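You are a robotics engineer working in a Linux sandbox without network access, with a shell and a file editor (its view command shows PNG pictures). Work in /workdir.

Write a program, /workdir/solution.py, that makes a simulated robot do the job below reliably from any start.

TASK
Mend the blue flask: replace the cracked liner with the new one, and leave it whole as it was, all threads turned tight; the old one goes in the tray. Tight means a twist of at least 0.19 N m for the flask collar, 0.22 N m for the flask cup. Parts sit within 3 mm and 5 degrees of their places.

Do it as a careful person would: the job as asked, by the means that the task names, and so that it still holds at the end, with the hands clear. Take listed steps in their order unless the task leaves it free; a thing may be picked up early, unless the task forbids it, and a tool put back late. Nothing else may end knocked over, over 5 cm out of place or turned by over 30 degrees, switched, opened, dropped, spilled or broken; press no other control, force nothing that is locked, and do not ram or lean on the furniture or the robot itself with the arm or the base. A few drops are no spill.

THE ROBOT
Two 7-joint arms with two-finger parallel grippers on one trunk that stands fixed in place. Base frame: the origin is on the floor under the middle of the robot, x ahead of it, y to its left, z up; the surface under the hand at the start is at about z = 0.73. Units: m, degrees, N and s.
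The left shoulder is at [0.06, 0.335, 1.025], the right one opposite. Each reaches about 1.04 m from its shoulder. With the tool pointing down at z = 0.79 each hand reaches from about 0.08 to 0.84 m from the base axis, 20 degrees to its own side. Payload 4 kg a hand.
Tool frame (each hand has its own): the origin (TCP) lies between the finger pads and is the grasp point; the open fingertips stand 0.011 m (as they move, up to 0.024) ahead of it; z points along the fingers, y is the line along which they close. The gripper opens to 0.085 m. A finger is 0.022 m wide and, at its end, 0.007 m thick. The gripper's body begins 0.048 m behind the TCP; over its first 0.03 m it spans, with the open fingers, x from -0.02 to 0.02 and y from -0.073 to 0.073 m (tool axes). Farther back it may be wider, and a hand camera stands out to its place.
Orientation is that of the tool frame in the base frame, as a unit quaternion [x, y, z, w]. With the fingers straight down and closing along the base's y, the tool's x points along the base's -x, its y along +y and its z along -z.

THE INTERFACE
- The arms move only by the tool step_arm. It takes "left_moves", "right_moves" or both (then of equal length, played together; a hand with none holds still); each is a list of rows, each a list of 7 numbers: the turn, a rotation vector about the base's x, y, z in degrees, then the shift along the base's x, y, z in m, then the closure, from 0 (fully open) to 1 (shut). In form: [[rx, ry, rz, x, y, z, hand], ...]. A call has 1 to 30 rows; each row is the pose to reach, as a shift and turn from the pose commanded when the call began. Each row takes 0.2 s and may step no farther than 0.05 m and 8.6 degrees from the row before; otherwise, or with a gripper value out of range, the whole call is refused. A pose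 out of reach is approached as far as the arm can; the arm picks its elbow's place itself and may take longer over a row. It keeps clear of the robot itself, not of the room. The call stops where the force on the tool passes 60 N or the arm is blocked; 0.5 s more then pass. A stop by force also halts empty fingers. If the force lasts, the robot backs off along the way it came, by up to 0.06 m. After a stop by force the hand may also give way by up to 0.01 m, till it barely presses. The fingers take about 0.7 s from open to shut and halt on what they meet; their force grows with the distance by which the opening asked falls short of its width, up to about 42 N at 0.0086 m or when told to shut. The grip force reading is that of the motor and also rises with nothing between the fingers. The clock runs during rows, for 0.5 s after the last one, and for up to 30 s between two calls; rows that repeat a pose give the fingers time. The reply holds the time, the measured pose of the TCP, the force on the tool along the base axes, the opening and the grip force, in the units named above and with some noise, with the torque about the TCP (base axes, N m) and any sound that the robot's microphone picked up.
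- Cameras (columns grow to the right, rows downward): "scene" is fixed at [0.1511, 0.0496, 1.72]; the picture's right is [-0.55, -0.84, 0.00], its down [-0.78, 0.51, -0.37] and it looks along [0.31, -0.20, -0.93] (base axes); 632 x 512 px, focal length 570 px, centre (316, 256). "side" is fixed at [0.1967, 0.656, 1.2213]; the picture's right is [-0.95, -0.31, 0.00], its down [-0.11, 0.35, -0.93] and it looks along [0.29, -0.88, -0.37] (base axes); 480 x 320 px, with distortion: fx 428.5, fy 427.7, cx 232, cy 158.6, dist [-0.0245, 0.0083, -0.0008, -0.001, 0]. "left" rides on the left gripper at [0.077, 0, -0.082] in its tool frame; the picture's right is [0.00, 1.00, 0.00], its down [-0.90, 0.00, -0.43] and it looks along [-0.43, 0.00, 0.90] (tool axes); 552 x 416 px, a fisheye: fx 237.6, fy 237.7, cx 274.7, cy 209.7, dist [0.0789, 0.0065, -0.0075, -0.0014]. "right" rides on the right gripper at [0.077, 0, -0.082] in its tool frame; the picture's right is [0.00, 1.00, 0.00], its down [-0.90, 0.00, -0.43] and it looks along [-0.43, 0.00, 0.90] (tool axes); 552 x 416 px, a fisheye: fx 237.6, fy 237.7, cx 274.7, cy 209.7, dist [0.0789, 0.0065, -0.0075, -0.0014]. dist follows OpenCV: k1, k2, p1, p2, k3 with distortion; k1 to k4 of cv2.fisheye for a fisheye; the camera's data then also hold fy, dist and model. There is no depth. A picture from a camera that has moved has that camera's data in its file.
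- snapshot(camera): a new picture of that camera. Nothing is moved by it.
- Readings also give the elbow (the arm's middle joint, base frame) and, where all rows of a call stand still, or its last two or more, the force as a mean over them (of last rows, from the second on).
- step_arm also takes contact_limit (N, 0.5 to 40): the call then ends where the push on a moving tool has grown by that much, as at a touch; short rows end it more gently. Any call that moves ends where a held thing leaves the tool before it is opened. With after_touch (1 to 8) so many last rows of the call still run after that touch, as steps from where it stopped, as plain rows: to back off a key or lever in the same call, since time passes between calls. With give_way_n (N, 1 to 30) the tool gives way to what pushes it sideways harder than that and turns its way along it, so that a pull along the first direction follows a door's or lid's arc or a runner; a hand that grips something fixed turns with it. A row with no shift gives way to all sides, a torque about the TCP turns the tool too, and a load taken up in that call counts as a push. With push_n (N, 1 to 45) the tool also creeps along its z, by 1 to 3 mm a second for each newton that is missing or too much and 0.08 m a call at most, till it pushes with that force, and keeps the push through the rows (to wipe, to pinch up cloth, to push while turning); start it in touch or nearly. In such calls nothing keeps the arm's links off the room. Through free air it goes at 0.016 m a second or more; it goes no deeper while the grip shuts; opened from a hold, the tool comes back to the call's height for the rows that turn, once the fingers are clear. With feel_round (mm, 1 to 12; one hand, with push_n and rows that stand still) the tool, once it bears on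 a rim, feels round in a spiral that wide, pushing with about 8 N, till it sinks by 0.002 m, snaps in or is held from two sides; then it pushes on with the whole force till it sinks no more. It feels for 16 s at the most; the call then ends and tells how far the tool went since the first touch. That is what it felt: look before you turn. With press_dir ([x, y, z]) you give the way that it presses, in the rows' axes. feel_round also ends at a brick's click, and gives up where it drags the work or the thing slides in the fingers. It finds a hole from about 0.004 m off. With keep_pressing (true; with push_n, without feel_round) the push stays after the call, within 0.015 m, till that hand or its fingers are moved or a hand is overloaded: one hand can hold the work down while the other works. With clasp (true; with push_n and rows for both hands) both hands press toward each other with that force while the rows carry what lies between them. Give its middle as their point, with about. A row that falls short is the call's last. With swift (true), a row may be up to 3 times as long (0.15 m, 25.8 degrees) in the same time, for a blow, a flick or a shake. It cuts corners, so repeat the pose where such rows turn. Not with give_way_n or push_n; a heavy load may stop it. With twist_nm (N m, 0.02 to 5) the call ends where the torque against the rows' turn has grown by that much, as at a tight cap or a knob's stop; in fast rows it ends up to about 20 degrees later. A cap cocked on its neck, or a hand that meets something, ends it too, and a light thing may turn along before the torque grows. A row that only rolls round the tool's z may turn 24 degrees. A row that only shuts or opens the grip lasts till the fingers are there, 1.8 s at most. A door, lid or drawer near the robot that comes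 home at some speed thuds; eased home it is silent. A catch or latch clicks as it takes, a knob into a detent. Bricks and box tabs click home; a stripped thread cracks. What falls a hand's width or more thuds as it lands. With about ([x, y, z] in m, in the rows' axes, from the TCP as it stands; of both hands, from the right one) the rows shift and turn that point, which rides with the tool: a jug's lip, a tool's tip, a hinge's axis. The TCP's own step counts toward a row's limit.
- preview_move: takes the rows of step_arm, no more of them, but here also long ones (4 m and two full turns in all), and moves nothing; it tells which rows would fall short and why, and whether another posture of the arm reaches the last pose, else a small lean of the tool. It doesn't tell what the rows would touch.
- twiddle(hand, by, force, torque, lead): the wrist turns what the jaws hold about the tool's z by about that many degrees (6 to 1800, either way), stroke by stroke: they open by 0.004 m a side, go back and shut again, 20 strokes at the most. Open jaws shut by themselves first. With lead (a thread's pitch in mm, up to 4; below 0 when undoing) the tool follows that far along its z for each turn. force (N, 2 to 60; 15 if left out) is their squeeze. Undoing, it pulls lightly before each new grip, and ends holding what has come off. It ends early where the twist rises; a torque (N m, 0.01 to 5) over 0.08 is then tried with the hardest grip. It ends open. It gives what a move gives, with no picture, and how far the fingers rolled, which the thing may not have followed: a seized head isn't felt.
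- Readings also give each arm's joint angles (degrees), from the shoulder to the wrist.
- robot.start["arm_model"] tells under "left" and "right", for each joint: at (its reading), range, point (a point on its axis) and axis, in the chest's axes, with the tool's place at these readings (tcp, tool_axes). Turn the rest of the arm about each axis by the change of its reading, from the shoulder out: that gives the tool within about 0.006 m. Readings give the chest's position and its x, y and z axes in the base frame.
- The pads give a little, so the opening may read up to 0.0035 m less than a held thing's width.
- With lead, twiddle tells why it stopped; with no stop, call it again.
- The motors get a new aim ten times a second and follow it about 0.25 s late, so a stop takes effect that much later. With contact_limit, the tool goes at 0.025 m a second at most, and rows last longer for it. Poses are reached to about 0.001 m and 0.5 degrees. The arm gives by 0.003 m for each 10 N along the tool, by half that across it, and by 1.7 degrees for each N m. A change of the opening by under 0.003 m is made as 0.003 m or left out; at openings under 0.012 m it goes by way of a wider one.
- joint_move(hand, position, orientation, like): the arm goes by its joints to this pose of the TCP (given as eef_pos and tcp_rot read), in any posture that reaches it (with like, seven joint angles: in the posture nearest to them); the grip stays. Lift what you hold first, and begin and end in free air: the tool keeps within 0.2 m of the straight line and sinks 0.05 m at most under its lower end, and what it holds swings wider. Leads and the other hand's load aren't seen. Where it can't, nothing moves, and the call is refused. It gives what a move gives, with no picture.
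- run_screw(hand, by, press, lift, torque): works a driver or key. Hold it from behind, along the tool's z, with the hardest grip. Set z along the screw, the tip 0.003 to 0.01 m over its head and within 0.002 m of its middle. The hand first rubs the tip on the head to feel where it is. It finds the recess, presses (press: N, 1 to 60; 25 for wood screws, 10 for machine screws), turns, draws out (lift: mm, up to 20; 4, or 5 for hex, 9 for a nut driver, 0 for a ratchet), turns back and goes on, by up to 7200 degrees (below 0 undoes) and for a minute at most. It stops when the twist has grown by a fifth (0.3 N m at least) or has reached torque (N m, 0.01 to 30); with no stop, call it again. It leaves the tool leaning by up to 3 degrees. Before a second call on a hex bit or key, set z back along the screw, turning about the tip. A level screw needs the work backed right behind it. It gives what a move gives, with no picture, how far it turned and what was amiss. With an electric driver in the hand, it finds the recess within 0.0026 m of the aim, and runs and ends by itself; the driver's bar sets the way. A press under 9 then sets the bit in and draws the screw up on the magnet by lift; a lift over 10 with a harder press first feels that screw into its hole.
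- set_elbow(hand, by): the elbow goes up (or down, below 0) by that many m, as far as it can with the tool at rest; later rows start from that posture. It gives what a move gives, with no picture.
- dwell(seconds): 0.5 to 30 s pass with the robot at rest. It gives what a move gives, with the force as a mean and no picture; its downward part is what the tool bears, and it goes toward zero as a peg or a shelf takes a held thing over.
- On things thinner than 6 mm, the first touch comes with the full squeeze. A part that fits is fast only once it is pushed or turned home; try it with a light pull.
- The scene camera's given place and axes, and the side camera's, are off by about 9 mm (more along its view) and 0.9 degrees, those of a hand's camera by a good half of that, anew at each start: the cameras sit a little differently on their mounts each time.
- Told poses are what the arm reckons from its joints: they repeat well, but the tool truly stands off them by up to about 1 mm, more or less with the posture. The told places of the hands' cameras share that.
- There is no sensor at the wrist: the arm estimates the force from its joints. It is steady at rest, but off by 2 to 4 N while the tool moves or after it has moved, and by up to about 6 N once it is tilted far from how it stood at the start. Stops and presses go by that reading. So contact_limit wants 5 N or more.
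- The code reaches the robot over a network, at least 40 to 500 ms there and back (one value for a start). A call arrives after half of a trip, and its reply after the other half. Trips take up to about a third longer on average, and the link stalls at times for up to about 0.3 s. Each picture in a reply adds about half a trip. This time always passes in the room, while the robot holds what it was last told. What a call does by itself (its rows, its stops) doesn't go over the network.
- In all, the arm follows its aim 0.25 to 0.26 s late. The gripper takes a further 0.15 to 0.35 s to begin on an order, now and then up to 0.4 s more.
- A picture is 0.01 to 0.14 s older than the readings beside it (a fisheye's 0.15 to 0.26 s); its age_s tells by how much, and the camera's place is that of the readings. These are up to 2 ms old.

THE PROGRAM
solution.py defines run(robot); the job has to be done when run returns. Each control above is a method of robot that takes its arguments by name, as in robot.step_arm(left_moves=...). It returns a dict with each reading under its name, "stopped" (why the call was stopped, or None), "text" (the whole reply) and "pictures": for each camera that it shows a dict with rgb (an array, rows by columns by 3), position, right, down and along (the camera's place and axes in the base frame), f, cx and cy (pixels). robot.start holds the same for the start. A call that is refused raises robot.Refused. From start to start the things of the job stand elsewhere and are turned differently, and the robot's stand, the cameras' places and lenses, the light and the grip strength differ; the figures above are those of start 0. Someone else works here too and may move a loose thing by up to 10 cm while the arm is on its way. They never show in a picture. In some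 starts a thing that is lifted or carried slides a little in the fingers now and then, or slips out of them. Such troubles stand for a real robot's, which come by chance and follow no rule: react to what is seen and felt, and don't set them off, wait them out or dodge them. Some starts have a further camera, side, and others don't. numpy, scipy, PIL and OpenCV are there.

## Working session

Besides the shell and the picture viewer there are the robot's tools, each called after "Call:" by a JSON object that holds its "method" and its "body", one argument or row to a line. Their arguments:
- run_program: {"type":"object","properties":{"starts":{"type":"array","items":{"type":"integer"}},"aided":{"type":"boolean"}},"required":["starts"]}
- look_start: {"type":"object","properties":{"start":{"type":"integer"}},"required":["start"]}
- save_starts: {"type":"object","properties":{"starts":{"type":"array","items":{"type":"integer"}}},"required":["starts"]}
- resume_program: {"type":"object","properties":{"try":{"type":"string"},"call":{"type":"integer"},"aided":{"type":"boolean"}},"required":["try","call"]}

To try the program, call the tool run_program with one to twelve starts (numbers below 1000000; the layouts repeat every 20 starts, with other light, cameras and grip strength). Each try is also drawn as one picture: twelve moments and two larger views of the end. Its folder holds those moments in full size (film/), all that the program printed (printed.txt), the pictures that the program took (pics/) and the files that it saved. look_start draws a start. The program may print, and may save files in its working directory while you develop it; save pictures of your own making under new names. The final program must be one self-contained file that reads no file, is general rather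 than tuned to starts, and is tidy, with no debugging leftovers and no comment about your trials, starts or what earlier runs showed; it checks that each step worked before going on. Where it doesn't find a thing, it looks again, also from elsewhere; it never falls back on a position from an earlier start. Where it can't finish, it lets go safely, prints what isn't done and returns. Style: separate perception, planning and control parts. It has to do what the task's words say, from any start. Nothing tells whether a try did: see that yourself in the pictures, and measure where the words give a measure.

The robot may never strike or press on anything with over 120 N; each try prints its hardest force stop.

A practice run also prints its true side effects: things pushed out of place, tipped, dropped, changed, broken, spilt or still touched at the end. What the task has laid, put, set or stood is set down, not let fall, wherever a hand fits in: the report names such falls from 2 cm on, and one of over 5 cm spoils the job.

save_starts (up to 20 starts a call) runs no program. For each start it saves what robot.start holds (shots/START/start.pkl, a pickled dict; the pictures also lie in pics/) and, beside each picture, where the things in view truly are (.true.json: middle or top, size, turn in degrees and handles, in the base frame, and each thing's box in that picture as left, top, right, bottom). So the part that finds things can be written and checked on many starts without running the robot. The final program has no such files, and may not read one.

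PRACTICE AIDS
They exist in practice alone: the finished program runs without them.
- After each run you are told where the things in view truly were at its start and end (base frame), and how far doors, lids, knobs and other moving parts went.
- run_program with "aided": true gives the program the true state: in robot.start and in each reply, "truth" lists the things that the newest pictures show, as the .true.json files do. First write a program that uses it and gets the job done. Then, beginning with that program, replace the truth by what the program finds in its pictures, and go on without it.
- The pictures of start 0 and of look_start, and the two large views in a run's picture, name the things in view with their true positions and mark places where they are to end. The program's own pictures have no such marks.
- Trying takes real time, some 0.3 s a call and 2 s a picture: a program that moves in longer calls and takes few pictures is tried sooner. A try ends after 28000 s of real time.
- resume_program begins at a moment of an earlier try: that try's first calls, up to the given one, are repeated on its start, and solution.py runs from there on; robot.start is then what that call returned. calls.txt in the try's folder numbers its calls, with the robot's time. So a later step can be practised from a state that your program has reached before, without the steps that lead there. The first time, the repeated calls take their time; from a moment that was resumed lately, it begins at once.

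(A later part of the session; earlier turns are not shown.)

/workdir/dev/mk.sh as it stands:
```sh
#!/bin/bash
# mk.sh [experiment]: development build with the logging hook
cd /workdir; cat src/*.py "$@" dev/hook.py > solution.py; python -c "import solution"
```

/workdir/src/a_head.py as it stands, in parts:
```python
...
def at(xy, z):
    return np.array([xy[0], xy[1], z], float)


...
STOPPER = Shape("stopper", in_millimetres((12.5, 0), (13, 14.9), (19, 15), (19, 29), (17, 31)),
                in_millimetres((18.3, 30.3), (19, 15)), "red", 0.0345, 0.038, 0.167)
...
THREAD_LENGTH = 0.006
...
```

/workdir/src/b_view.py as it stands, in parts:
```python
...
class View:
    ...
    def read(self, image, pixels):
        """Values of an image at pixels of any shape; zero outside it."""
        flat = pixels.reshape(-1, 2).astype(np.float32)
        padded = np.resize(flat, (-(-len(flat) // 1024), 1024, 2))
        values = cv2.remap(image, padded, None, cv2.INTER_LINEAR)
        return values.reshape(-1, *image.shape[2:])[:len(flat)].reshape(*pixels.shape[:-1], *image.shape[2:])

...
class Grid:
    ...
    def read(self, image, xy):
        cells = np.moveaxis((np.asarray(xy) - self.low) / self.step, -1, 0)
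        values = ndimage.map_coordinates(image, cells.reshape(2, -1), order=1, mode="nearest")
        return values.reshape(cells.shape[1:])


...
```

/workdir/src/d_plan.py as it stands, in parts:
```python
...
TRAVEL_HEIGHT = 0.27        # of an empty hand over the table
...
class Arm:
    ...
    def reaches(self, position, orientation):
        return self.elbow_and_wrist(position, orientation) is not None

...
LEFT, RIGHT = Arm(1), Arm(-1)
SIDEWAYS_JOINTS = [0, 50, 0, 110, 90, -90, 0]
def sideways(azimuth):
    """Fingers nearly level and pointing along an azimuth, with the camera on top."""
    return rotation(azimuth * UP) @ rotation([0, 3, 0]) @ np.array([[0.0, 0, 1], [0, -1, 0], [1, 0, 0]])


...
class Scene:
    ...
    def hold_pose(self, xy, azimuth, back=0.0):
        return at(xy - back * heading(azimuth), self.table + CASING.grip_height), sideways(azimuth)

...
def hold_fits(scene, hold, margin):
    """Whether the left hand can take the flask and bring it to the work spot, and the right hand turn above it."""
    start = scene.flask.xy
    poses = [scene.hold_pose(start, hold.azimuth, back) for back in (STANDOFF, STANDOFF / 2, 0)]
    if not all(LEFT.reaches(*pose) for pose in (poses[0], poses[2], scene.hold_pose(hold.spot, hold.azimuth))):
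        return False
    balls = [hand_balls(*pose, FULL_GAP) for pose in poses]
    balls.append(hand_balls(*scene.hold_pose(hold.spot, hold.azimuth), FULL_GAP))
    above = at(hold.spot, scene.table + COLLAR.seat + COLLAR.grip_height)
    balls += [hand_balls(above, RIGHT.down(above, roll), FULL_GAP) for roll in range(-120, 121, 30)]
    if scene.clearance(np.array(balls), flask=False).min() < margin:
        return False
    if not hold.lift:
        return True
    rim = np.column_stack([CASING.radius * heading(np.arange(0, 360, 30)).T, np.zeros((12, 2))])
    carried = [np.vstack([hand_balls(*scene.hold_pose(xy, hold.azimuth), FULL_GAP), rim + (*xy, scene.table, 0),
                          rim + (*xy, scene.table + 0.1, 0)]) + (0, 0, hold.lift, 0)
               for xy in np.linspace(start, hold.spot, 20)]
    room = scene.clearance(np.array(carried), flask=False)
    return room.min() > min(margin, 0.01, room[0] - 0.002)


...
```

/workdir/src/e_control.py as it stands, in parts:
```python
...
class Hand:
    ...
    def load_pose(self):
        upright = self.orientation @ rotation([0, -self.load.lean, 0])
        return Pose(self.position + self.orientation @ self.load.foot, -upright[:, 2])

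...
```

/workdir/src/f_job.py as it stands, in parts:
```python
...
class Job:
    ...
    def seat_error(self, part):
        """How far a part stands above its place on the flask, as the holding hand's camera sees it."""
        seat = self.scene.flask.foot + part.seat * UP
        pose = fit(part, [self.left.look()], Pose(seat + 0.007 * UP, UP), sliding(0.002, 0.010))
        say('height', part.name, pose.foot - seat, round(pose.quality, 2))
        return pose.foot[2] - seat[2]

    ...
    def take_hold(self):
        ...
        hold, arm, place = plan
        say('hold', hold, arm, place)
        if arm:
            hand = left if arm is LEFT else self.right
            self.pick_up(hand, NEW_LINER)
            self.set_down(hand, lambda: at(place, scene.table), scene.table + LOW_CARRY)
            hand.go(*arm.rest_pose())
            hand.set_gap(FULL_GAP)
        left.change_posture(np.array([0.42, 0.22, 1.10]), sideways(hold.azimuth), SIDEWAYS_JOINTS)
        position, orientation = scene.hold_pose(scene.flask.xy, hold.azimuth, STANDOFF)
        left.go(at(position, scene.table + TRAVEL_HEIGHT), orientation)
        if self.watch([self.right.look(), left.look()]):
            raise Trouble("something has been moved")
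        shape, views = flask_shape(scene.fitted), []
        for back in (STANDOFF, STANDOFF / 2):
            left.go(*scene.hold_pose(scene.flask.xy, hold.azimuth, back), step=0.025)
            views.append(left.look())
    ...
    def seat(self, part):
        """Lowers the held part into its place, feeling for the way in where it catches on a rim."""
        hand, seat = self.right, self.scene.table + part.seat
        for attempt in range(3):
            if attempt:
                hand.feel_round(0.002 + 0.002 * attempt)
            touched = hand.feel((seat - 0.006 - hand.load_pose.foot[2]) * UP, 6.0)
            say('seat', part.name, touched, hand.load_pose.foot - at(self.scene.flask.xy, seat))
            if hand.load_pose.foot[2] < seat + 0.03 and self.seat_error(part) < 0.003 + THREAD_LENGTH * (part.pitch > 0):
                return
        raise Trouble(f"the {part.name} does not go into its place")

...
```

View /workdir/tmp/a.png

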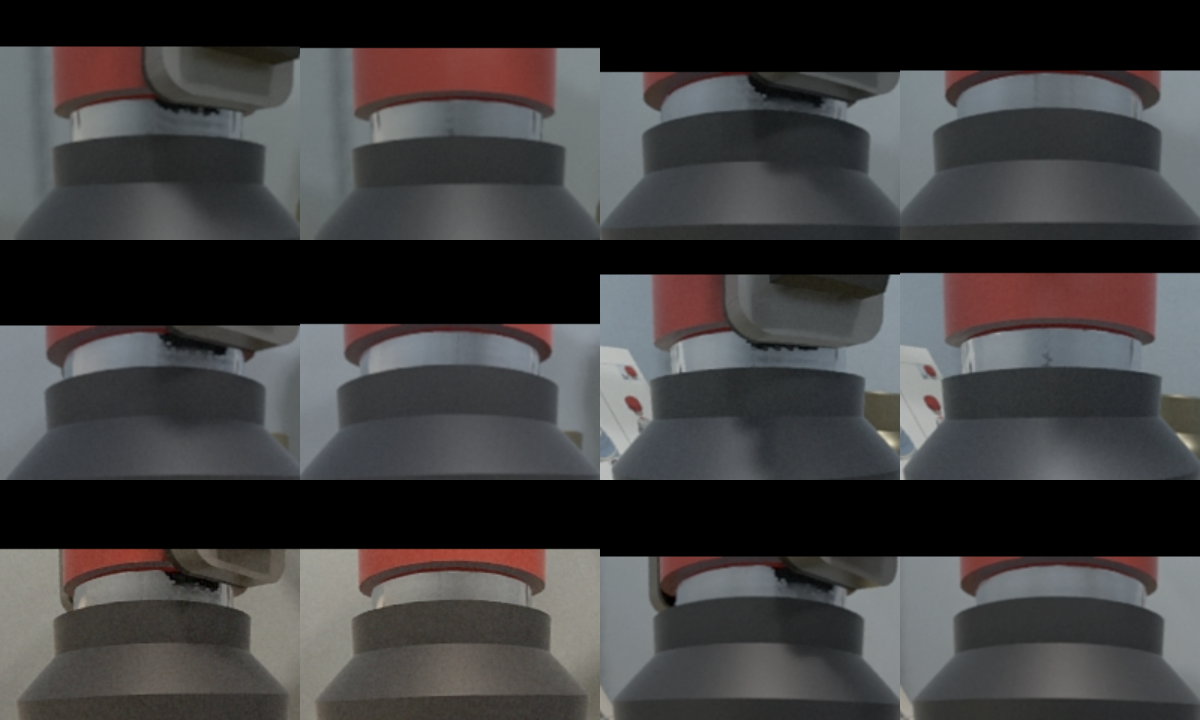

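```bash
cd /workdir && python - <<'EOF'
import re
p='src/d_plan.py'; s=open(p).read()
s=s.replace('''    if not all(LEFT.reaches(*pose) for pose in (poses[0], poses[2], scene.hold_pose(hold.spot, hold.azimuth))):
        return False
''','''    high = at(poses[0][0], scene.table + TRAVEL_HEIGHT), poses[0][1]
    if not all(LEFT.reaches(*pose) for pose in (high, poses[0], poses[2], scene.hold_pose(hold.spot, hold.azimuth))):
        return False
''')
open(p,'w').write(s)
p='src/f_job.py'; s=open(p).read()
s=s.replace("sideways(hold.azimuth), SIDEWAYS_JOINTS)","sideways(-80), SIDEWAYS_JOINTS)")
s=s.replace('''            if hand.load_pose.foot[2] < seat + 0.03 and self.seat_error(part) < 0.003 + THREAD_LENGTH * (part.pitch > 0):
                return
''','''            height = hand.load_pose.foot[2] - seat - THREAD_LENGTH * (part.pitch > 0)
            if height < (0.011 if part is STOPPER else 0.002):
                return
            if height < 0.03 and part is not STOPPER and self.seat_error(part) < 0.003 + THREAD_LENGTH * (part.pitch > 0):
                return
''')
open(p,'w').write(s)
EOF
cat dev/t6.py; dev/mk.sh; python dev/t6.py 2>&1 | cut -c1-170
```

```text
exec(open('/workdir/dev/lib.py').read())
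SC=pickle.load(open('/workdir/tmp/scenes.pkl','rb'))
def scene_of(k):
    d,txy,tyaw,f,n=SC[k]; S=Surroundings.__new__(Surroundings); S.__dict__.update(d); S.grid=Grid(0.01)
    return Scene(S,Tray(txy,tyaw),Pose(at(f,S.table),UP),[OLD_LINER,COLLAR,STOPPER,CUP],{NEW_LINER:Pose(at(n,S.table),UP)})
def px(xy): return (int((0.66-xy[1])*300),int((0.92-xy[0])*300))
def show(sc,plan):
    S=sc.surroundings
    im=np.dstack([np.clip(S.heights,0,1)*500+(S.heights>0)*60,(S.bare_reach>0)*70.,(sc.tray.outside(S.grid.xy)<0)*155.])
    im=np.ascontiguousarray(cv2.resize(im[::-1,::-1],None,fx=3,fy=3,interpolation=cv2.INTER_NEAREST).clip(0,255).astype(np.uint8))
    cv2.circle(im,px(sc.flask.xy),10,(90,90,255),1); n=sc.loose[NEW_LINER].xy; cv2.circle(im,px(n),7,(255,255,255),1)
    if not plan: return im,'NONE'
    hold,arm,place=plan; txt=f'az {hold.azimuth} lift {hold.lift} arm {arm and arm.side}'
    if arm:
        w,z=plan_route(sc,arm,NEW_LINER,n,place,sc.table+0.008); txt+=f' z {z-sc.table:.3f} lean {plan_grip(sc,arm,NEW_LINER,at(n,sc.table))[2]}'
        for a,b in zip([n]+w,w): cv2.line(im,px(a),px(b),(255,255,255))
    w=replace(sc,hold=hold,flask=Pose(at(hold.spot,sc.table),UP)).having(NEW_LINER,place)
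    for b in hand_balls(*w.hold_pose(hold.spot,hold.azimuth),0.065): cv2.circle(im,px(b),int(b[3]*300),(160,160,160),1)
    cv2.circle(im,px(hold.spot),10,(90,90,255),-1); cv2.circle(im,px(place),7,(255,255,255),-1)
    for part,col in((CUP,(255,230,150)),(STOPPER,(255,0,0)),(COLLAR,(0,0,0))):
        c,xy=next(spots_for(w,part,hold.spot),(None,None))
        if c is None: txt+=' NOPARK'; continue
        w=replace(w,fitted=w.fitted[:-1]); r=plan_route(w,RIGHT,part,hold.spot,xy,w.table+flask_shape(w.fitted).height+0.012)
        w=w.having(part,xy); cv2.circle(im,px(xy),int(part.radius*300),col,-1); txt+=f' {part.name} {c:.2f} {r and (len(r[0]),round(r[1],3))}'
    w=replace(w,fitted=[]); t=spot_in_tray(w)
    if t is None: txt+=' NOTRAY'
    else:
        cv2.circle(im,px(t),7,(200,140,0),-1); r=plan_route(w,RIGHT,OLD_LINER,hold.spot,t[:2],w.table+0.162); txt+=f' old {r and (len(r[0]),round(r[1],3))}'; w=w.having(OLD_LINER,t[:2])
    g=plan_grip(w,RIGHT,NEW_LINER,at(place,w.table)); r=plan_route(w,RIGHT,NEW_LINER,place,hold.spot,w.table+0.162)
    txt+=f' new lean {g and g[2]} {r and (len(r[0]),round(r[1],3))} R {RIGHT.spread(place):.3f}'
    return im,txt.replace('np.float64','')
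if __name__=='__main__':
    ims=[]; say=lambda *a:None
    for k in range(20):
        sc=scene_of(k); t0=time.time(); plan=plan_work(sc); t=time.time()-t0
        im,txt=show(sc,plan); print(k,'%.1fs'%t,txt); cv2.putText(im,str(k),(180,232),0,0.6,(0,255,255),2); ims.append(im)
    save(tile(ims,5))
0 1.0s az -95 lift 0.0 arm None cup 0.15 (1, (0.94)) stopper 0.17 (1, (0.924)) collar 0.21 (1, (0.924)) old (1, (0.893)) new lean 12 (1, (0.893)) R 0.619
1 0.2s az -85 lift 0.0 arm None cup 0.15 (1, (0.94)) stopper 0.32 (1, (0.924)) collar 0.33 (1, (0.924)) old (1, (0.893)) new lean 0 (1, (0.893)) R 0.581
2 0.3s az -75 lift 0.015 arm 1 z 0.008 lean 0 cup 0.15 (1, (0.94)) stopper 0.17 (1, (0.924)) collar 0.20 (1, (0.924)) old (1, (0.893)) new lean 0 (1, (0.893)) R 0.562
3 0.7s az -85 lift 0.0 arm None cup 0.22 (1, (0.94)) stopper 0.19 (1, (0.924)) collar 0.24 (2, (0.924)) old (1, (0.893)) new lean 0 (1, (0.893)) R 0.586
4 0.7s az -75 lift 0.015 arm 1 z 0.028 lean 12 cup 0.29 (1, (0.94)) stopper 0.36 (1, (0.924)) collar 0.37 (1, (0.924)) old (1, (0.893)) new lean 0 (1, (0.893)) R 0.435
5 0.4s az -85 lift 0.015 arm None cup 0.14 (1, (0.94)) stopper 0.18 (1, (0.924)) collar 0.27 (1, (0.924)) old (1, (0.893)) new lean 0 (1, (0.893)) R 0.509
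6 0.4s az -75 lift 0.0 arm -1 z 0.008 lean 24 cup 0.17 (1, (0.94)) stopper 0.39 (1, (0.924)) collar 0.42 (1, (0.924)) old (2, (0.893)) new lean 0 (1, (0.893)) R 0.553
7 0.4s az -85 lift 0.0 arm 1 z 0.008 lean 0 cup 0.15 (1, (0.94)) stopper 0.23 (1, (0.924)) collar 0.26 (1, (0.924)) old (1, (0.893)) new lean 0 (1, (0.893)) R 0.528
8 1.1s az -95 lift 0.0 arm 1 z 0.008 lean 0 cup 0.32 (1, (0.94)) stopper 0.24 (1, (0.924)) collar 0.33 (1, (0.924)) old (1, (0.893)) new lean 0 (1, (0.893)) R 0.565
9 0.3s az -75 lift 0.0 arm None cup 0.14 (1, (0.94)) stopper 0.15 (1, (0.924)) collar 0.32 (1, (0.924)) old (1, (0.893)) new lean 12 (1, (0.893)) R 0.668
10 0.3s az -85 lift 0.0 arm 1 z 0.008 lean 0 cup 0.14 (1, (0.94)) stopper 0.19 (1, (0.924)) collar 0.29 (1, (0.924)) old (1, (0.893)) new lean 0 (1, (0.893)) R 0.593
11 1.1s az -95 lift 0.015 arm None cup 0.14 (1, (0.94)) stopper 0.24 (1, (0.924)) collar 0.30 (1, (0.924)) old (1, (0.893)) new lean 0 (1, (0.893)) R 0.598
12 0.1s az -75 lift 0.0 arm None cup 0.17 (1, (0.94)) stopper 0.19 (1, (0.924)) collar 0.27 (1, (0.924)) old (2, (0.893)) new lean 0 (1, (0.893)) R 0.430
13 0.4s az -75 lift 0.015 arm 1 z 0.008 lean 0 cup 0.27 (1, (0.94)) stopper 0.27 (1, (0.924)) collar 0.29 (1, (0.924)) old (1, (0.893)) new lean 0 (1, (0.893)) R 0.496
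14 1.6s az -85 lift 0.015 arm 1 z 0.008 lean 0 cup 0.23 (1, (0.94)) stopper 0.27 (1, (0.924)) collar 0.27 (1, (0.924)) old (1, (0.893)) new lean 0 (1, (0.893)) R 0.558
15 1.5s az -85 lift 0.0 arm 1 z 0.008 lean 0 cup 0.17 (1, (0.94)) stopper 0.27 (1, (0.924)) collar 0.33 (1, (0.924)) old (1, (0.893)) new lean 0 (1, (0.893)) R 0.577
16 0.5s az -95 lift 0.0 arm 1 z 0.008 lean 0 cup 0.17 (1, (0.94)) stopper 0.35 (1, (0.924)) collar 0.36 (2, (0.924)) old (1, (0.893)) new lean 0 (1, (0.893)) R 0.550
17 0.8s az -75 lift 0.015 arm 1 z 0.008 lean 0 cup 0.15 (1, (0.94)) stopper 0.30 (1, (0.924)) collar 0.40 (1, (0.924)) old (1, (0.893)) new lean 0 (1, (0.893)) R 0.552
18 1.0s az -85 lift 0.015 arm None cup 0.25 (1, (0.94)) stopper 0.28 (1, (0.924)) collar 0.43 (1, (0.924)) old (1, (0.893)) new lean 0 (1, (0.893)) R 0.513
19 1.0s az -95 lift 0.0 arm 1 z 0.008 lean 0 cup 0.15 (1, (0.94)) stopper 0.25 (1, (0.924)) collar 0.31 (1, (0.924)) old (1, (0.893)) new lean 0 (1, (0.893)) R 0.540
```

Call:
{"method": "run_program", "body": {
  "starts": [136,137,138,139,140,141,145,148,149,156,157,158],
  "aided": true
}}

```text
start 136: the program ran to its end; ended at 669 s after 346 calls; force stops 0; side effects: none; picture: runs/019_start136/film.png
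truly, at the start (base frame, m): flask casing middle [0.351, -0.032, 0.805], turned -20.0 degrees; new liner middle [0.466, 0.006, 0.817], turned -112.0 degrees; flask cup middle [0.351, -0.032, 0.896], turned -20.0 degrees; tray top [0.415, -0.24, 0.734], turned -90.0 degrees; tray middle [0.415, -0.24, 0.745], turned -90.0 degrees
truly, at the end (base frame, m): flask casing middle [0.351, -0.032, 0.805], turned -18.0 degrees; new liner middle [0.351, -0.032, 0.825], turned 139.0 degrees; flask cup middle [0.351, -0.032, 0.896], turned 102.0 degrees; cracked liner middle [0.417, -0.241, 0.821], turned 40.0 degrees; tray middle [0.415, -0.24, 0.745], turned -90.0 degrees; lemon box middle [0.465, 0.355, 0.739], turned -4.0 degrees; leaflet middle [0.711, 0.015, 0.863], turned -107.0 degrees
truly, parts that move: teal mailer right inner wall turns from 90 (shut) to 0 (open) degrees: -0 at the start, -0 to -0 on the way, -0 at the end; teal mailer right wall top turns from 90 (shut) to 0 (open) degrees: -0 at the start, -0 to -0 on the way, -0 at the end; teal mailer right lid wing turns from 90 (shut) to 0 (open) degrees: 0 at the start, 0 to 0 on the way, 0 at the end; teal mailer right back ear turns from 90 (shut) to 0 (open) degrees: 0 at the start, 0 to 0 on the way, 0 at the end; teal mailer right outer wall turns from 90 (shut) to 0 (open) degrees: -0 at the start, -0 to -0 on the way, -0 at the end; teal mailer right front ear turns from 90 (shut) to 0 (open) degrees: -0 at the start, -0 to -0 on the way, -0 at the end

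start 137: the program ran to its end; ended at 702 s after 351 calls; force stops 0; side effects: none; picture: runs/019_start137/film.png
truly, at the start (base frame, m): flask casing middle [0.594, 0.086, 0.805], turned -73.0 degrees; new liner middle [0.478, 0.119, 0.817], turned 102.0 degrees; flask cup middle [0.594, 0.086, 0.896], turned -73.0 degrees; tray top [0.515, -0.19, 0.734], turned -90.0 degrees
truly, at the end (base frame, m): flask casing middle [0.594, 0.083, 0.805], turned -88.0 degrees; new liner middle [0.594, 0.083, 0.825], turned -8.0 degrees; flask cup middle [0.594, 0.083, 0.896], turned 7.0 degrees; cracked liner middle [0.518, -0.19, 0.821], turned -3.0 degrees; tray top [0.515, -0.19, 0.734], turned -90.0 degrees; lemon box middle [0.565, 0.405, 0.739], turned -4.0 degrees; tray middle [0.515, -0.19, 0.745], turned -90.0 degrees; lime box middle [0.585, 0.485, 0.739], turned 3.0 degrees; leaflet middle [0.844, -0.02, 0.863], turned -82.0 degrees
truly, parts that move: teal mailer right inner wall turns from 90 (shut) to 0 (open) degrees: -0 at the start, -0 to -0 on the way, -0 at the end; teal mailer right wall top turns from 90 (shut) to 0 (open) degrees: -0 at the start, -0 to -0 on the way, -0 at the end; teal mailer right outer wall turns from 90 (shut) to 0 (open) degrees: -0 at the start, -0 to -0 on the way, -0 at the end; teal mailer right front ear turns from 90 (shut) to 0 (open) degrees: -0 at the start, -0 to -0 on the way, -0 at the end; teal mailer right back ear turns from 90 (shut) to 0 (open) degrees: 0 at the start, 0 to 0 on the way, 0 at the end; teal mailer right lid wing turns from 90 (shut) to 0 (open) degrees: 0 at the start, 0 to 0 on the way, 0 at the end

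start 138: the program ran to its end; ended at 750 s after 295 calls; force stops 0; side effects: none; picture: runs/019_start138/film.png
truly, at the start (base frame, m): flask casing middle [0.593, 0.078, 0.805], turned -109.0 degrees; new liner middle [0.436, 0.014, 0.817], turned 150.0 degrees; flask cup middle [0.593, 0.078, 0.896], turned -109.0 degrees; tray top [0.515, -0.19, 0.734], turned -90.0 degrees
truly, at the end (base frame, m): flask casing middle [0.591, 0.077, 0.805], turned -120.0 degrees; new liner middle [0.591, 0.077, 0.825], turned 45.0 degrees; flask cup middle [0.591, 0.077, 0.896], turned -17.0 degrees; cracked liner middle [0.518, -0.192, 0.821], turned 66.0 degrees; tray top [0.515, -0.19, 0.734], turned -90.0 degrees; lemon box middle [0.565, 0.405, 0.739], turned -4.0 degrees; tray middle [0.515, -0.19, 0.745], turned -90.0 degrees; leaflet middle [0.843, -0.025, 0.863], turned -100.0 degrees
truly, parts that move: teal mailer right inner wall turns from 90 (shut) to 0 (open) degrees: -0 at the start, -0 to -0 on the way, -0 at the end; teal mailer right wall top turns from 90 (shut) to 0 (open) degrees: -0 at the start, -0 to -0 on the way, -0 at the end; teal mailer right outer wall turns from 90 (shut) to 0 (open) degrees: -0 at the start, -0 to -0 on the way, -0 at the end; teal mailer right front ear turns from 90 (shut) to 0 (open) degrees: -0 at the start, -0 to -0 on the way, -0 at the end

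start 139: the program ran to its end; ended at 191 s after 80 calls; force stops 0; side effects: vac casing is still touched; picture: runs/019_start139/film.png
truly, at the start (base frame, m): flask casing middle [0.485, -0.035, 0.805], turned -116.0 degrees; new liner middle [0.466, 0.122, 0.817], turned 170.0 degrees; flask cup middle [0.485, -0.035, 0.896], turned -116.0 degrees; tray top [0.415, -0.19, 0.734], turned -90.0 degrees; tray middle [0.415, -0.19, 0.745], turned -90.0 degrees; leaflet middle [0.673, -0.087, 0.863], turned -92.0 degrees
truly, at the end (base frame, m): flask casing middle [0.486, -0.034, 0.809], turned -116.0 degrees; new liner middle [0.381, 0.101, 0.817], turned 161.0 degrees; flask stopper middle [0.483, -0.049, 0.915], turned -119.0 degrees; flask collar middle [0.484, -0.045, 0.89], turned -116.0 degrees; flask cup middle [0.337, -0.044, 0.77], turned 55.0 degrees; tray top [0.415, -0.19, 0.734], turned -90.0 degrees; leaflet middle [0.673, -0.087, 0.863], turned -92.0 degrees; tray middle [0.415, -0.19, 0.745], turned -90.0 degrees; lemon box middle [0.465, 0.405, 0.739], turned -4.0 degrees
truly, parts that move: teal mailer right inner wall turns from 90 (shut) to 0 (open) degrees: -0 at the start, -0 to -0 on the way, -0 at the end; teal mailer right wall top turns from 90 (shut) to 0 (open) degrees: -0 at the start, -0 to -0 on the way, -0 at the end
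Not done: the flask does not look as it should

start 140: the program ran to its end; ended at 613 s after 335 calls; force stops 0; side effects: none; picture: runs/019_start140/film.png
truly, at the start (base frame, m): flask casing middle [0.593, -0.05, 0.805], turned -63.0 degrees; new liner middle [0.469, 0.128, 0.817], turned -103.0 degrees; flask cup middle [0.593, -0.05, 0.896], turned -63.0 degrees; tray top [0.515, -0.29, 0.734], turned -90.0 degrees; lemon box middle [0.565, 0.305, 0.739], turned -4.0 degrees; teal mailer right inner wall middle [0.445, 0.408, 0.731], turned to -0.0 degrees (shut 90.0, open 0.0); lime box middle [0.585, 0.385, 0.739], turned 3.0 degrees
truly, at the end (base frame, m): flask casing middle [0.592, -0.049, 0.805], turned -64.0 degrees; new liner middle [0.592, -0.049, 0.825], turned 134.0 degrees; flask cup middle [0.592, -0.049, 0.896], turned 24.0 degrees; cracked liner middle [0.517, -0.292, 0.821], turned 5.0 degrees; tray top [0.515, -0.29, 0.734], turned -90.0 degrees; tray middle [0.515, -0.29, 0.745], turned -90.0 degrees; lemon box middle [0.565, 0.305, 0.739], turned -4.0 degrees; leaflet middle [0.787, -0.216, 0.863], turned -88.0 degrees; lime box middle [0.585, 0.385, 0.739], turned 3.0 degrees
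truly, parts that move: teal mailer right inner wall turns from 90 (shut) to 0 (open) degrees: -0 at the start, -0 to -0 on the way, -0 at the end; teal mailer right wall top turns from 90 (shut) to 0 (open) degrees: -0 at the start, -0 to -0 on the way, -0 at the end; teal mailer right outer wall turns from 90 (shut) to 0 (open) degrees: -0 at the start, -0 to -0 on the way, -0 at the end; teal mailer right front ear turns from 90 (shut) to 0 (open) degrees: -0 at the start, -0 to -0 on the way, -0 at the end; teal mailer right back ear turns from 90 (shut) to 0 (open) degrees: 0 at the start, 0 to 0 on the way, 0 at the end; teal mailer right lid wing turns from 90 (shut) to 0 (open) degrees: 0 at the start, 0 to 0 on the way, 0 at the end

start 141: the program ran to its end; ended at 636 s after 279 calls; force stops 0; side effects: none; picture: runs/019_start141/film.png
truly, at the start (base frame, m): flask casing middle [0.311, 0.143, 0.805], turned -142.0 degrees; new liner middle [0.428, 0.115, 0.817], turned -56.0 degrees; flask cup middle [0.311, 0.143, 0.896], turned -142.0 degrees; tray top [0.464, -0.04, 0.734], turned 83.0 degrees; tray middle [0.464, -0.04, 0.745], turned 83.0 degrees; lemon box middle [0.465, 0.405, 0.739], turned -4.0 degrees; lime box middle [0.485, 0.485, 0.739], turned 3.0 degrees; teal mailer right inner wall middle [0.345, 0.508, 0.731], turned to -0.0 degrees (shut 90.0, open 0.0); teal mailer right wall top middle [0.345, 0.535, 0.731], turned to -0.0 degrees (shut 90.0, open 0.0); teal mailer right back ear middle [0.417, 0.569, 0.731], turned to 0.0 degrees (shut 90.0, open 0.0); teal mailer right outer wall middle [0.345, 0.562, 0.731], turned to -0.0 degrees (shut 90.0, open 0.0); teal mailer right lid wing middle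 [0.493, 0.577, 0.731], turned to 0.0 degrees (shut 90.0, open 0.0); teal mailer right front ear middle [0.273, 0.569, 0.731], turned to -0.0 degrees (shut 90.0, open 0.0); leaflet middle [0.717, -0.093, 0.863], turned -93.0 degrees; teal mailer back wall middle [0.419, 0.67, 0.731], turned to -0.0 degrees (shut 90.0, open 0.0); teal mailer middle [0.345, 0.67, 0.731], turned -90.0 degrees
truly, at the end (base frame, m): flask casing middle [0.312, 0.144, 0.805], turned -144.0 degrees; new liner middle [0.312, 0.144, 0.825], turned -159.0 degrees; flask cup middle [0.312, 0.144, 0.896], turned -55.0 degrees; cracked liner middle [0.465, -0.039, 0.821], turned -69.0 degrees; tray top [0.464, -0.04, 0.734], turned 83.0 degrees; lemon box middle [0.465, 0.405, 0.739], turned -4.0 degrees; teal mailer right inner wall middle [0.345, 0.508, 0.731], turned to -0.0 degrees (shut 90.0, open 0.0); teal mailer right wall top middle [0.345, 0.535, 0.731], turned to -0.0 degrees (shut 90.0, open 0.0); lime box middle [0.485, 0.485, 0.739], turned 3.0 degrees; tray middle [0.464, -0.04, 0.745], turned 83.0 degrees; teal mailer right outer wall middle [0.345, 0.562, 0.731], turned to -0.0 degrees (shut 90.0, open 0.0); teal mailer right front ear middle [0.273, 0.569, 0.731], turned to -0.0 degrees (shut 90.0, open 0.0)
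truly, parts that move: teal mailer right inner wall turns from 90 (shut) to 0 (open) degrees: -0 at the start, -0 to -0 on the way, -0 at the end; teal mailer right wall top turns from 90 (shut) to 0 (open) degrees: -0 at the start, -0 to -0 on the way, -0 at the end; teal mailer right back ear turns from 90 (shut) to 0 (open) degrees: 0 at the start, 0 to 0 on the way, 0 at the end; teal mailer right outer wall turns from 90 (shut) to 0 (open) degrees: -0 at the start, -0 to -0 on the way, -0 at the end; teal mailer right lid wing turns from 90 (shut) to 0 (open) degrees: 0 at the start, 0 to 0 on the way, 0 at the end; teal mailer right front ear turns from 90 (shut) to 0 (open) degrees: -0 at the start, -0 to -0 on the way, -0 at the end; teal mailer back wall turns from 90 (shut) to 0 (open) degrees: -0 at the start, -0 to -0 on the way, -0 at the end; teal mailer front wall turns from 90 (shut) to 0 (open) degrees: 0 at the start, 0 to 0 on the way, 0 at the end

start 145: the program ran to its end; ended at 625 s after 294 calls; force stops 0; side effects: none; picture: runs/019_start145/film.png
truly, at the start (base frame, m): flask casing middle [0.453, 0.132, 0.805], turned -162.0 degrees; new liner middle [0.33, 0.096, 0.817], turned -113.0 degrees; flask cup middle [0.453, 0.132, 0.896], turned -162.0 degrees; tray top [0.415, -0.19, 0.734], turned -90.0 degrees; lemon box middle [0.465, 0.405, 0.739], turned -4.0 degrees; lime box middle [0.485, 0.485, 0.739], turned 3.0 degrees; teal mailer right inner wall middle [0.345, 0.508, 0.731], turned to -0.0 degrees (shut 90.0, open 0.0); teal mailer right wall top middle [0.345, 0.535, 0.731], turned to -0.0 degrees (shut 90.0, open 0.0); teal mailer right back ear middle [0.417, 0.569, 0.731], turned to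 0.0 degrees (shut 90.0, open 0.0); leaflet middle [0.672, 0.068, 0.863], turned -96.0 degrees; tray middle [0.415, -0.19, 0.745], turned -90.0 degrees; teal mailer right outer wall middle [0.345, 0.562, 0.731], turned to -0.0 degrees (shut 90.0, open 0.0); teal mailer right lid wing middle [0.493, 0.577, 0.731], turned to 0.0 degrees (shut 90.0, open 0.0)
truly, at the end (base frame, m): flask casing middle [0.453, 0.132, 0.805], turned -158.0 degrees; new liner middle [0.453, 0.132, 0.825], turned 152.0 degrees; flask cup middle [0.453, 0.132, 0.896], turned -62.0 degrees; cracked liner middle [0.416, -0.19, 0.821], turned -91.0 degrees; tray top [0.415, -0.19, 0.734], turned -90.0 degrees; lemon box middle [0.465, 0.405, 0.739], turned -4.0 degrees; tray middle [0.415, -0.19, 0.745], turned -90.0 degrees; leaflet middle [0.672, 0.068, 0.863], turned -96.0 degrees; lime box middle [0.485, 0.485, 0.739], turned 3.0 degrees; teal mailer right inner wall middle [0.345, 0.508, 0.731], turned to -0.0 degrees (shut 90.0, open 0.0); teal mailer right wall top middle [0.345, 0.535, 0.731], turned to -0.0 degrees (shut 90.0, open 0.0)
truly, parts that move: teal mailer right inner wall turns from 90 (shut) to 0 (open) degrees: -0 at the start, -0 to -0 on the way, -0 at the end; teal mailer right wall top turns from 90 (shut) to 0 (open) degrees: -0 at the start, -0 to -0 on the way, -0 at the end; teal mailer right back ear turns from 90 (shut) to 0 (open) degrees: 0 at the start, 0 to 0 on the way, 0 at the end; teal mailer right outer wall turns from 90 (shut) to 0 (open) degrees: -0 at the start, -0 to -0 on the way, -0 at the end; teal mailer right lid wing turns from 90 (shut) to 0 (open) degrees: 0 at the start, 0 to 0 on the way, 0 at the end; teal mailer right front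 ear turns from 90 (shut) to 0 (open) degrees: -0 at the start, -0 to -0 on the way, -0 at the end; teal mailer tuck flap turns from 90 (shut) to 0 (open) degrees: -0 at the start, -0 to -0 on the way, -0 at the end

start 148: the program ran to its end; ended at 601 s after 315 calls; force stops 0; side effects: none; picture: runs/019_start148/film.png
truly, at the start (base frame, m): flask casing middle [0.36, 0.012, 0.805], turned -123.0 degrees; new liner middle [0.416, 0.187, 0.817], turned 169.0 degrees; flask cup middle [0.36, 0.012, 0.896], turned -123.0 degrees; tray top [0.415, -0.19, 0.734], turned -90.0 degrees; tray middle [0.415, -0.19, 0.745], turned -90.0 degrees; lemon box middle [0.465, 0.405, 0.739], turned -4.0 degrees; leaflet middle [0.739, -0.095, 0.863], turned -83.0 degrees
truly, at the end (base frame, m): flask casing middle [0.36, 0.013, 0.805], turned -130.0 degrees; new liner middle [0.359, 0.013, 0.825], turned 82.0 degrees; flask cup middle [0.36, 0.013, 0.896], turned -40.0 degrees; cracked liner middle [0.419, -0.193, 0.821], turned -61.0 degrees; tray middle [0.415, -0.19, 0.745], turned -90.0 degrees; lemon box middle [0.465, 0.405, 0.739], turned -4.0 degrees
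truly, parts that move: teal mailer right inner wall turns from 90 (shut) to 0 (open) degrees: -0 at the start, -0 to -0 on the way, -0 at the end; teal mailer right wall top turns from 90 (shut) to 0 (open) degrees: -0 at the start, -0 to -0 on the way, -0 at the end; teal mailer right outer wall turns from 90 (shut) to 0 (open) degrees: -0 at the start, -0 to -0 on the way, -0 at the end; teal mailer right back ear turns from 90 (shut) to 0 (open) degrees: 0 at the start, 0 to 0 on the way, 0 at the end; teal mailer right lid wing turns from 90 (shut) to 0 (open) degrees: 0 at the start, 0 to 0 on the way, 0 at the end; teal mailer right front ear turns from 90 (shut) to 0 (open) degrees: -0 at the start, -0 to -0 on the way, -0 at the end

start 149: the program ran to its end; ended at 580 s after 291 calls; force stops 0; side effects: none; picture: runs/019_start149/film.png
truly, at the start (base frame, m): flask casing middle [0.416, 0.105, 0.805], turned -72.0 degrees; new liner middle [0.551, 0.118, 0.817], turned -117.0 degrees; flask cup middle [0.416, 0.105, 0.896], turned -72.0 degrees; tray top [0.515, -0.19, 0.734], turned -90.0 degrees; lemon box middle [0.565, 0.405, 0.739], turned -4.0 degrees; tray middle [0.515, -0.19, 0.745], turned -90.0 degrees; teal mailer right inner wall middle [0.445, 0.508, 0.731], turned to -0.0 degrees (shut 90.0, open 0.0); lime box middle [0.585, 0.485, 0.739], turned 3.0 degrees; teal mailer right wall top middle [0.445, 0.535, 0.731], turned to -0.0 degrees (shut 90.0, open 0.0); teal mailer right outer wall middle [0.445, 0.562, 0.731], turned to -0.0 degrees (shut 90.0, open 0.0); teal mailer right back ear middle [0.517, 0.569, 0.731], turned to 0.0 degrees (shut 90.0, open 0.0)
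truly, at the end (base frame, m): flask casing middle [0.417, 0.108, 0.805], turned -71.0 degrees; new liner middle [0.417, 0.108, 0.825], turned 149.0 degrees; flask cup middle [0.417, 0.108, 0.896], turned 17.0 degrees; cracked liner middle [0.518, -0.192, 0.821], turned -15.0 degrees; tray top [0.515, -0.19, 0.734], turned -90.0 degrees; tray middle [0.515, -0.19, 0.745], turned -90.0 degrees; lemon box middle [0.565, 0.405, 0.739], turned -4.0 degrees; teal mailer right inner wall middle [0.445, 0.508, 0.731], turned to -0.0 degrees (shut 90.0, open 0.0)
truly, parts that move: teal mailer right inner wall turns from 90 (shut) to 0 (open) degrees: -0 at the start, -0 to -0 on the way, -0 at the end; teal mailer right wall top turns from 90 (shut) to 0 (open) degrees: -0 at the start, -0 to -0 on the way, -0 at the end; teal mailer right outer wall turns from 90 (shut) to 0 (open) degrees: -0 at the start, -0 to -0 on the way, -0 at the end; teal mailer right back ear turns from 90 (shut) to 0 (open) degrees: 0 at the start, 0 to 0 on the way, 0 at the end; teal mailer right front ear turns from 90 (shut) to 0 (open) degrees: -0 at the start, -0 to -0 on the way, -0 at the end; teal mailer right lid wing turns from 90 (shut) to 0 (open) degrees: 0 at the start, 0 to 0 on the way, 0 at the end

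start 156: the program ran to its end; ended at 656 s after 312 calls; force stops 0; side effects: none; picture: runs/019_start156/film.png
truly, at the start (base frame, m): flask casing middle [0.351, -0.032, 0.805], turned -20.0 degrees; new liner middle [0.466, 0.006, 0.817], turned -112.0 degrees; flask cup middle [0.351, -0.032, 0.896], turned -20.0 degrees; tray top [0.415, -0.24, 0.734], turned -90.0 degrees; leaflet middle [0.711, 0.015, 0.863], turned -107.0 degrees; tray middle [0.415, -0.24, 0.745], turned -90.0 degrees; lemon box middle [0.465, 0.355, 0.739], turned -4.0 degrees
truly, at the end (base frame, m): flask casing middle [0.349, -0.033, 0.805], turned -18.0 degrees; new liner middle [0.348, -0.033, 0.825], turned 147.0 degrees; flask cup middle [0.349, -0.033, 0.896], turned 102.0 degrees; cracked liner middle [0.418, -0.242, 0.821], turned 40.0 degrees; tray top [0.415, -0.24, 0.734], turned -90.0 degrees; tray middle [0.415, -0.24, 0.745], turned -90.0 degrees; lemon box middle [0.465, 0.355, 0.739], turned -4.0 degrees; leaflet middle [0.711, 0.015, 0.863], turned -107.0 degrees
truly, parts that move: teal mailer right inner wall turns from 90 (shut) to 0 (open) degrees: -0 at the start, -0 to -0 on the way, -0 at the end; teal mailer right lid wing turns from 90 (shut) to 0 (open) degrees: 0 at the start, 0 to 0 on the way, 0 at the end; teal mailer right back ear turns from 90 (shut) to 0 (open) degrees: 0 at the start, 0 to 0 on the way, 0 at the end; teal mailer right wall top turns from 90 (shut) to 0 (open) degrees: -0 at the start, -0 to -0 on the way, -0 at the end; teal mailer right outer wall turns from 90 (shut) to 0 (open) degrees: -0 at the start, -0 to -0 on the way, -0 at the end; teal mailer right front ear turns from 90 (shut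) to 0 (open) degrees: -0 at the start, -0 to -0 on the way, -0 at the end

start 157: the program ran to its end; ended at 328 s after 163 calls; force stops 0; side effects: vac casing is still touched; picture: runs/019_start157/film.png
truly, at the start (base frame, m): flask casing middle [0.594, 0.086, 0.805], turned -73.0 degrees; new liner middle [0.478, 0.119, 0.817], turned 102.0 degrees; flask cup middle [0.594, 0.086, 0.896], turned -73.0 degrees; tray top [0.515, -0.19, 0.734], turned -90.0 degrees; lemon box middle [0.565, 0.405, 0.739], turned -4.0 degrees; tray middle [0.515, -0.19, 0.745], turned -90.0 degrees
truly, at the end (base frame, m): flask casing middle [0.519, 0.021, 0.805], turned -73.0 degrees; new liner middle [0.401, 0.099, 0.817], turned 95.0 degrees; flask stopper middle [0.621, -0.08, 0.745], turned 48.0 degrees; flask collar middle [0.341, -0.14, 0.748], turned -82.0 degrees; flask cup middle [0.401, -0.06, 0.77], turned 122.0 degrees; cracked liner middle [0.517, -0.192, 0.821], turned 2.0 degrees; tray top [0.515, -0.19, 0.734], turned -90.0 degrees; tray middle [0.515, -0.19, 0.745], turned -90.0 degrees; leaflet middle [0.844, -0.02, 0.863], turned -82.0 degrees; lemon box middle [0.565, 0.405, 0.739], turned -4.0 degrees
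truly, parts that move: teal mailer right inner wall turns from 90 (shut) to 0 (open) degrees: -0 at the start, -0 to -0 on the way, -0 at the end; teal mailer right wall top turns from 90 (shut) to 0 (open) degrees: -0 at the start, -0 to -0 on the way, -0 at the end; teal mailer right back ear turns from 90 (shut) to 0 (open) degrees: 0 at the start, 0 to 0 on the way, 0 at the end; teal mailer right outer wall turns from 90 (shut) to 0 (open) degrees: -0 at the start, -0 to -0 on the way, -0 at the end
Not done: the new liner is not where it was

start 158: the program ran to its end; ended at 682 s after 323 calls; force stops 0; side effects: none; picture: runs/019_start158/film.png
truly, at the start (base frame, m): flask casing middle [0.593, 0.078, 0.805], turned -109.0 degrees; new liner middle [0.436, 0.014, 0.817], turned 150.0 degrees; flask cup middle [0.593, 0.078, 0.896], turned -109.0 degrees; tray top [0.515, -0.19, 0.734], turned -90.0 degrees
truly, at the end (base frame, m): flask casing middle [0.592, 0.078, 0.805], turned -112.0 degrees; new liner middle [0.593, 0.078, 0.825], turned 136.0 degrees; flask cup middle [0.592, 0.078, 0.896], turned -22.0 degrees; cracked liner middle [0.518, -0.192, 0.821], turned -31.0 degrees; tray top [0.515, -0.19, 0.734], turned -90.0 degrees; lemon box middle [0.565, 0.405, 0.739], turned -4.0 degrees; tray middle [0.515, -0.19, 0.745], turned -90.0 degrees; lime box middle [0.585, 0.485, 0.739], turned 3.0 degrees; leaflet middle [0.843, -0.025, 0.863], turned -100.0 degrees
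truly, parts that move: teal mailer right inner wall turns from 90 (shut) to 0 (open) degrees: -0 at the start, -0 to -0 on the way, -0 at the end; teal mailer right wall top turns from 90 (shut) to 0 (open) degrees: -0 at the start, -0 to -0 on the way, -0 at the end
```

```bash
cd /workdir && python dev/jumps.py 019_ ; python dev/show.py 019_start139 40 90 cts | cut -c1-250
```

```text
019_start136 elbow y -0.4551
019_start137 elbow y -0.4222
019_start138 elbow y -0.4243
  179 put_on/carry/bring SLIDE flask collar [ 0.    -0.     0.004]
019_start139 elbow y -0.4038
  66 TILT flask casing 8
  66 TILT flask cup 7
  67 TILT flask casing 8
  67 TILT flask cup 7
  68 TILT flask casing 8
  68 TILT flask cup 7
  69 TILT flask casing 8
  69 TILT flask stopper 8
  69 TILT flask collar 8
  69 TILT flask cup 7
  69 TILT cracked liner 8
  70 TILT flask casing 8
019_start140 elbow y -0.3541
019_start141 elbow y -0.3941
019_start145 elbow y -0.3741
019_start148 elbow y -0.364
019_start149 elbow y -0.3651
019_start156 elbow y -0.4241
019_start157 elbow y -0.3469
  148 take_off/set_down/carry SLIDE cracked liner [-0.     0.001  0.004]
019_start158 elbow y -0.408
40 86s side [ 0.4846 -0.0334  0.7308] 0.55
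41 88s take_hold/go/move l [0.4901, 0.0289, 0.8163] F [0.0, 1.2, -4.6] gap 0.0853  
42 88s side [ 0.4846 -0.0334  0.7308] 0.54
43 93s take_hold/feel/move l [0.4851, -0.0338, 0.8156] F [-1.2, 0.3, -4.9] gap 0.0853  
44 96s grip/set_gap/rows l [0.485, -0.0335, 0.8155] F [-1.2, 0.3, -5.0] gap 0.0648  
45 100s fly/go/move r [0.4843, -0.0334, 1.0007] F [0.7, -1.2, 0.2] gap 0.0853  
46 101s fly/go/move r [0.4847, -0.0332, 0.991] F [-1.0, -0.6, -0.8] gap 0.0853  
48 107s fly/go/move r [0.4846, -0.0342, 0.9907] F [0.9, -0.9, 1.3] gap 0.0853  
49 108s fly/go/move r [0.4851, -0.0332, 0.9911] F [0.4, -0.2, 0.1] gap 0.0853  
50 108s flask ['cracked liner', 'collar', 'stopper', 'cup'] [ 0.4854 -0.0345] [ 0.4843 -0.0345] 0.44 0.46
50 108s tray 0.9 1.13 Tray(xy=array([ 0.4153, -0.1907]), yaw=np.int64(0))
51 111s close_on/go/move r [0.4844, -0.0353, 0.9666] F [-1.1, -0.1, 0.5] gap 0.0853  
52 115s close_on/feel/move r [0.4846, -0.0345, 0.9007] F [-0.4, 0.2, 0.9] gap 0.0853  
53 118s grip/set_gap/rows r [0.4847, -0.0347, 0.9009] F [0.4, -0.2, 0.8] gap 0.0651  
54 |    T | cup (0.485, -0.035, 0.898) t0 y94
54 124s unscrew/turn/rows r [0.4846, -0.0339, 0.9033] F [-2.5, 0.3, 3.7] gap 0.0651  
55 126s regrip/set_gap/rows r [0.4848, -0.0348, 0.9028] F [0.0, -0.6, 0.3] gap 0.0853  
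56 130s regrip/turn/rows r [0.4847, -0.0341, 0.9023] F [-0.2, -0.4, -0.2] gap 0.0853  
57 132s regrip/go/move r [0.4851, -0.0345, 0.9036] F [0.7, -0.3, 0.7] gap 0.0853  
58 134s grip/set_gap/rows r [0.4849, -0.0346, 0.9036] F [0.6, -0.7, 0.3] gap 0.0648  
59 |    T | cup (0.486, -0.036, 0.901) t0 y-56
59 140s unscrew/turn/rows r [0.4846, -0.0345, 0.9061] F [-2.8, 1.6, 1.0] gap 0.0648  
60 142s regrip/set_gap/rows r [0.4846, -0.0345, 0.9061] F [0.1, -0.2, -1.0] gap 0.0848  
61 146s regrip/turn/rows r [0.4852, -0.0343, 0.9068] F [-0.6, -0.1, 0.1] gap 0.0848  
62 147s regrip/go/move r [0.4847, -0.035, 0.9049] F [-0.8, 1.0, -0.5] gap 0.0848  
63 150s grip/set_gap/rows r [0.4848, -0.0349, 0.9052] F [-0.9, 0.9, -0.6] gap 0.0648  
64 156s unscrew/turn/rows r [0.4843, -0.0347, 0.9068] F [-0.4, 2.2, -0.3] gap 0.0645  
65 |    T | cup (0.486, -0.036, 0.915) t0 y154
65 158s unscrew/feel/move r [0.4845, -0.0347, 0.9192] F [-1.3, -0.3, -0.9] gap 0.0645  
66 |    T | casing (0.486, -0.033, 0.809) t8 y-116 | cup (0.485, -0.036, 0.993) t7 y153
66 160s bring/go/move r [0.4847, -0.0347, 0.9979] F [0.3, 0.8, -0.6] gap 0.0645  
67 161s set_down/carry/raise_elbow r [0.4843, -0.0349, 0.9976] F [-0.4, 0.3, -0.7] gap 0.0645  
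68 |    T | cup (0.341, -0.041, 0.993) t7 y60
68 165s bring/go/move r [0.34, -0.04, 0.9982] F [0.7, 0.0, 0.1] gap 0.0645  
69 |    T | stopper (0.484, -0.049, 0.915) t8 y-119 | collar (0.484, -0.045, 0.89) t8 y-116 | cracked liner (0.486, -0.037, 0.829) t8 y-119
69 165s tray 0.72 0.9 Tray(xy=array([ 0.4193, -0.1907]), yaw=np.int64(0))
70 |    T | cup (0.341, -0.042, 0.809) t6 y59
70 169s bring/go/move r [0.34, -0.0408, 0.8139] F [-0.4, 0.4, -0.3] gap 0.0645  
71 |    T | cup (0.341, -0.041, 0.773) t6 y59
71 172s set_down/feel/move r [0.3403, -0.0397, 0.7778] F [-0.4, 1.4, 0.9] gap 0.0645 stopped in row 12 (right hand): the force on the tool changed by as mu 
71 172s down cup True [0.0005 0.0002 0.003 ]
72 |    T | cup (0.337, -0.044, 0.77) t0 y55
72 174s let_go/set_gap/rows r [0.3404, -0.0398, 0.7778] F [0.0, 1.3, 0.3] gap 0.0853  
73 177s let_go/go/move r [0.3405, -0.0409, 1.0009] F [-0.4, 0.4, -0.5] gap 0.0853  
74 178s measure_flask/fly/raise_elbow r [0.3407, -0.0398, 1.0009] F [-0.4, -0.5, 0.3] gap 0.0853  
75 182s fly/go/move r [0.4846, -0.0345, 1.0011] F [-0.4, -0.1, 0.8] gap 0.0853  
76 183s fly/go/move r [0.4843, -0.0349, 0.991] F [-1.2, -0.5, 0.5] gap 0.0853  
78 188s fly/go/move r [0.4849, -0.0345, 0.99] F [-1.4, -1.4, 0.1] gap 0.0853  
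79 190s fly/go/move r [0.4849, -0.0346, 0.99] F [0.5, 0.2, 0.0] gap 0.0853  
80 190s flask ['cracked liner', 'collar', 'stopper'] [ 0.4803 -0.0338] [ 0.4844 -0.039 ] 0.2 0.16
```

```bash
cd /workdir && python dev/show.py 019_start157 150 170 cts | cut -c1-250;  python dev/show.py 019_start157 0 60 | cut -c1-250
```

```text
150 |    T | cracked liner (0.517, -0.193, 0.856) t0 y2
150 304s bring/go/move r [0.5175, -0.1928, 0.9533] F [-0.3, 0.7, -0.8] gap 0.0319  
151 |    T | cracked liner (0.518, -0.192, 0.821) t0 y2
151 307s set_down/feel/move r [0.5177, -0.192, 0.9179] F [0.1, -0.3, 1.6] gap 0.0319 stopped in row 11 (right hand): the force on the tool changed by as mu 
151 307s down cracked liner True [ 0.0004 -0.0002  0.0044]
152 308s let_go/set_gap/rows r [0.5177, -0.192, 0.9179] F [0.2, 0.0, 0.8] gap 0.0571  
153 310s let_go/go/move r [0.518, -0.1925, 1.0003] F [0.6, -0.3, -0.7] gap 0.0571  
154 313s fly/go/move r [0.5186, 0.0201, 0.9995] F [0.1, -0.7, -1.0] gap 0.0571  
155 314s fly/go/move r [0.5184, 0.0194, 0.9895] F [-0.1, 0.1, 0.9] gap 0.0571  
157 320s fly/go/move r [0.5185, 0.0202, 0.9898] F [-0.1, -0.5, 0.9] gap 0.0571  
158 322s fly/go/move r [0.5188, 0.0197, 0.9902] F [-0.1, -0.7, -0.8] gap 0.0571  
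159 322s flask [] [0.5187 0.0202] [0.5191 0.0202] 0.43 0.47
159 322s tray 0.85 1.06 Tray(xy=array([ 0.516, -0.192]), yaw=np.int64(0))
159 322s find cracked liner [((0.12), [0.45, -0.0859]), ((0.08), [0.4954, -0.0939]), ((0.07), [0.5015, -0.132])]
160 322s left trim [ 0.0001 -0.0015 -0.001 ] 0.52
161 324s locate/fly/raise_elbow r [0.5191, 0.0195, 0.9902] F [-0.2, 0.0, -0.5] gap 0.0571  
162 328s fly/go/move r [0.401, 0.1006, 0.9999] F [-0.1, -0.2, -0.5] gap 0.0571  
163 328s find new liner [((0.19), [0.4013, 0.099]), ((0.15), [0.4662, 0.1336]), ((0.13), [0.4888, 0.1363])]
18 24s calib 2252 0.4421529102615177 [0.6177 0.4272 1.2314 0.5057 0.5022 0.6558]
18 24s find flask [((0.46), [0.594, 0.086])]
18 24s find new liner [((0.36), [0.4774, 0.1194])]
18 24s tray 0.89 0.35 Tray(xy=array([ 0.518, -0.192]), yaw=np.int64(0))
18 24s cal 0.7297685440210824 [-0.129   0.2474 -0.0068 -0.0026  0.0006  0.0107] [-0.0733  0.3861] [-0.1624 -0.067  -0.3296 -0.0014  0.0055  0.0095] [0.0692 0.463 ]
18 24s plan 0.012 15 1.0877460610053395
18 24s hold Hold(azimuth=-75, spot=array([0.52, 0.02]), lift=0.015) Arm(side=1) [0.4 0.1]
29 45s tray 0.22 0.6 Tray(xy=array([ 0.438 , -0.1349]), yaw=np.int64(90))
29 45s find flask []
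30 47s down new liner True [0.0008 0.0004 0.    ]
38 65s tray 0.59 0.73 Tray(xy=array([ 0.5087, -0.1973]), yaw=np.int64(3))
40 68s side [0.5937 0.0832 0.7298] 0.44
42 70s side [0.5934 0.0844 0.7298] 0.42
48 81s shift True [ 0.0002  0.0001 -0.0002]
57 96s flask ['cracked liner', 'collar', 'stopper', 'cup'] [0.5196 0.0208] [0.5185 0.0204] 0.44 0.35
57 96s tray 0.91 1.13 Tray(xy=array([ 0.518, -0.194]), yaw=np.int64(0))
```

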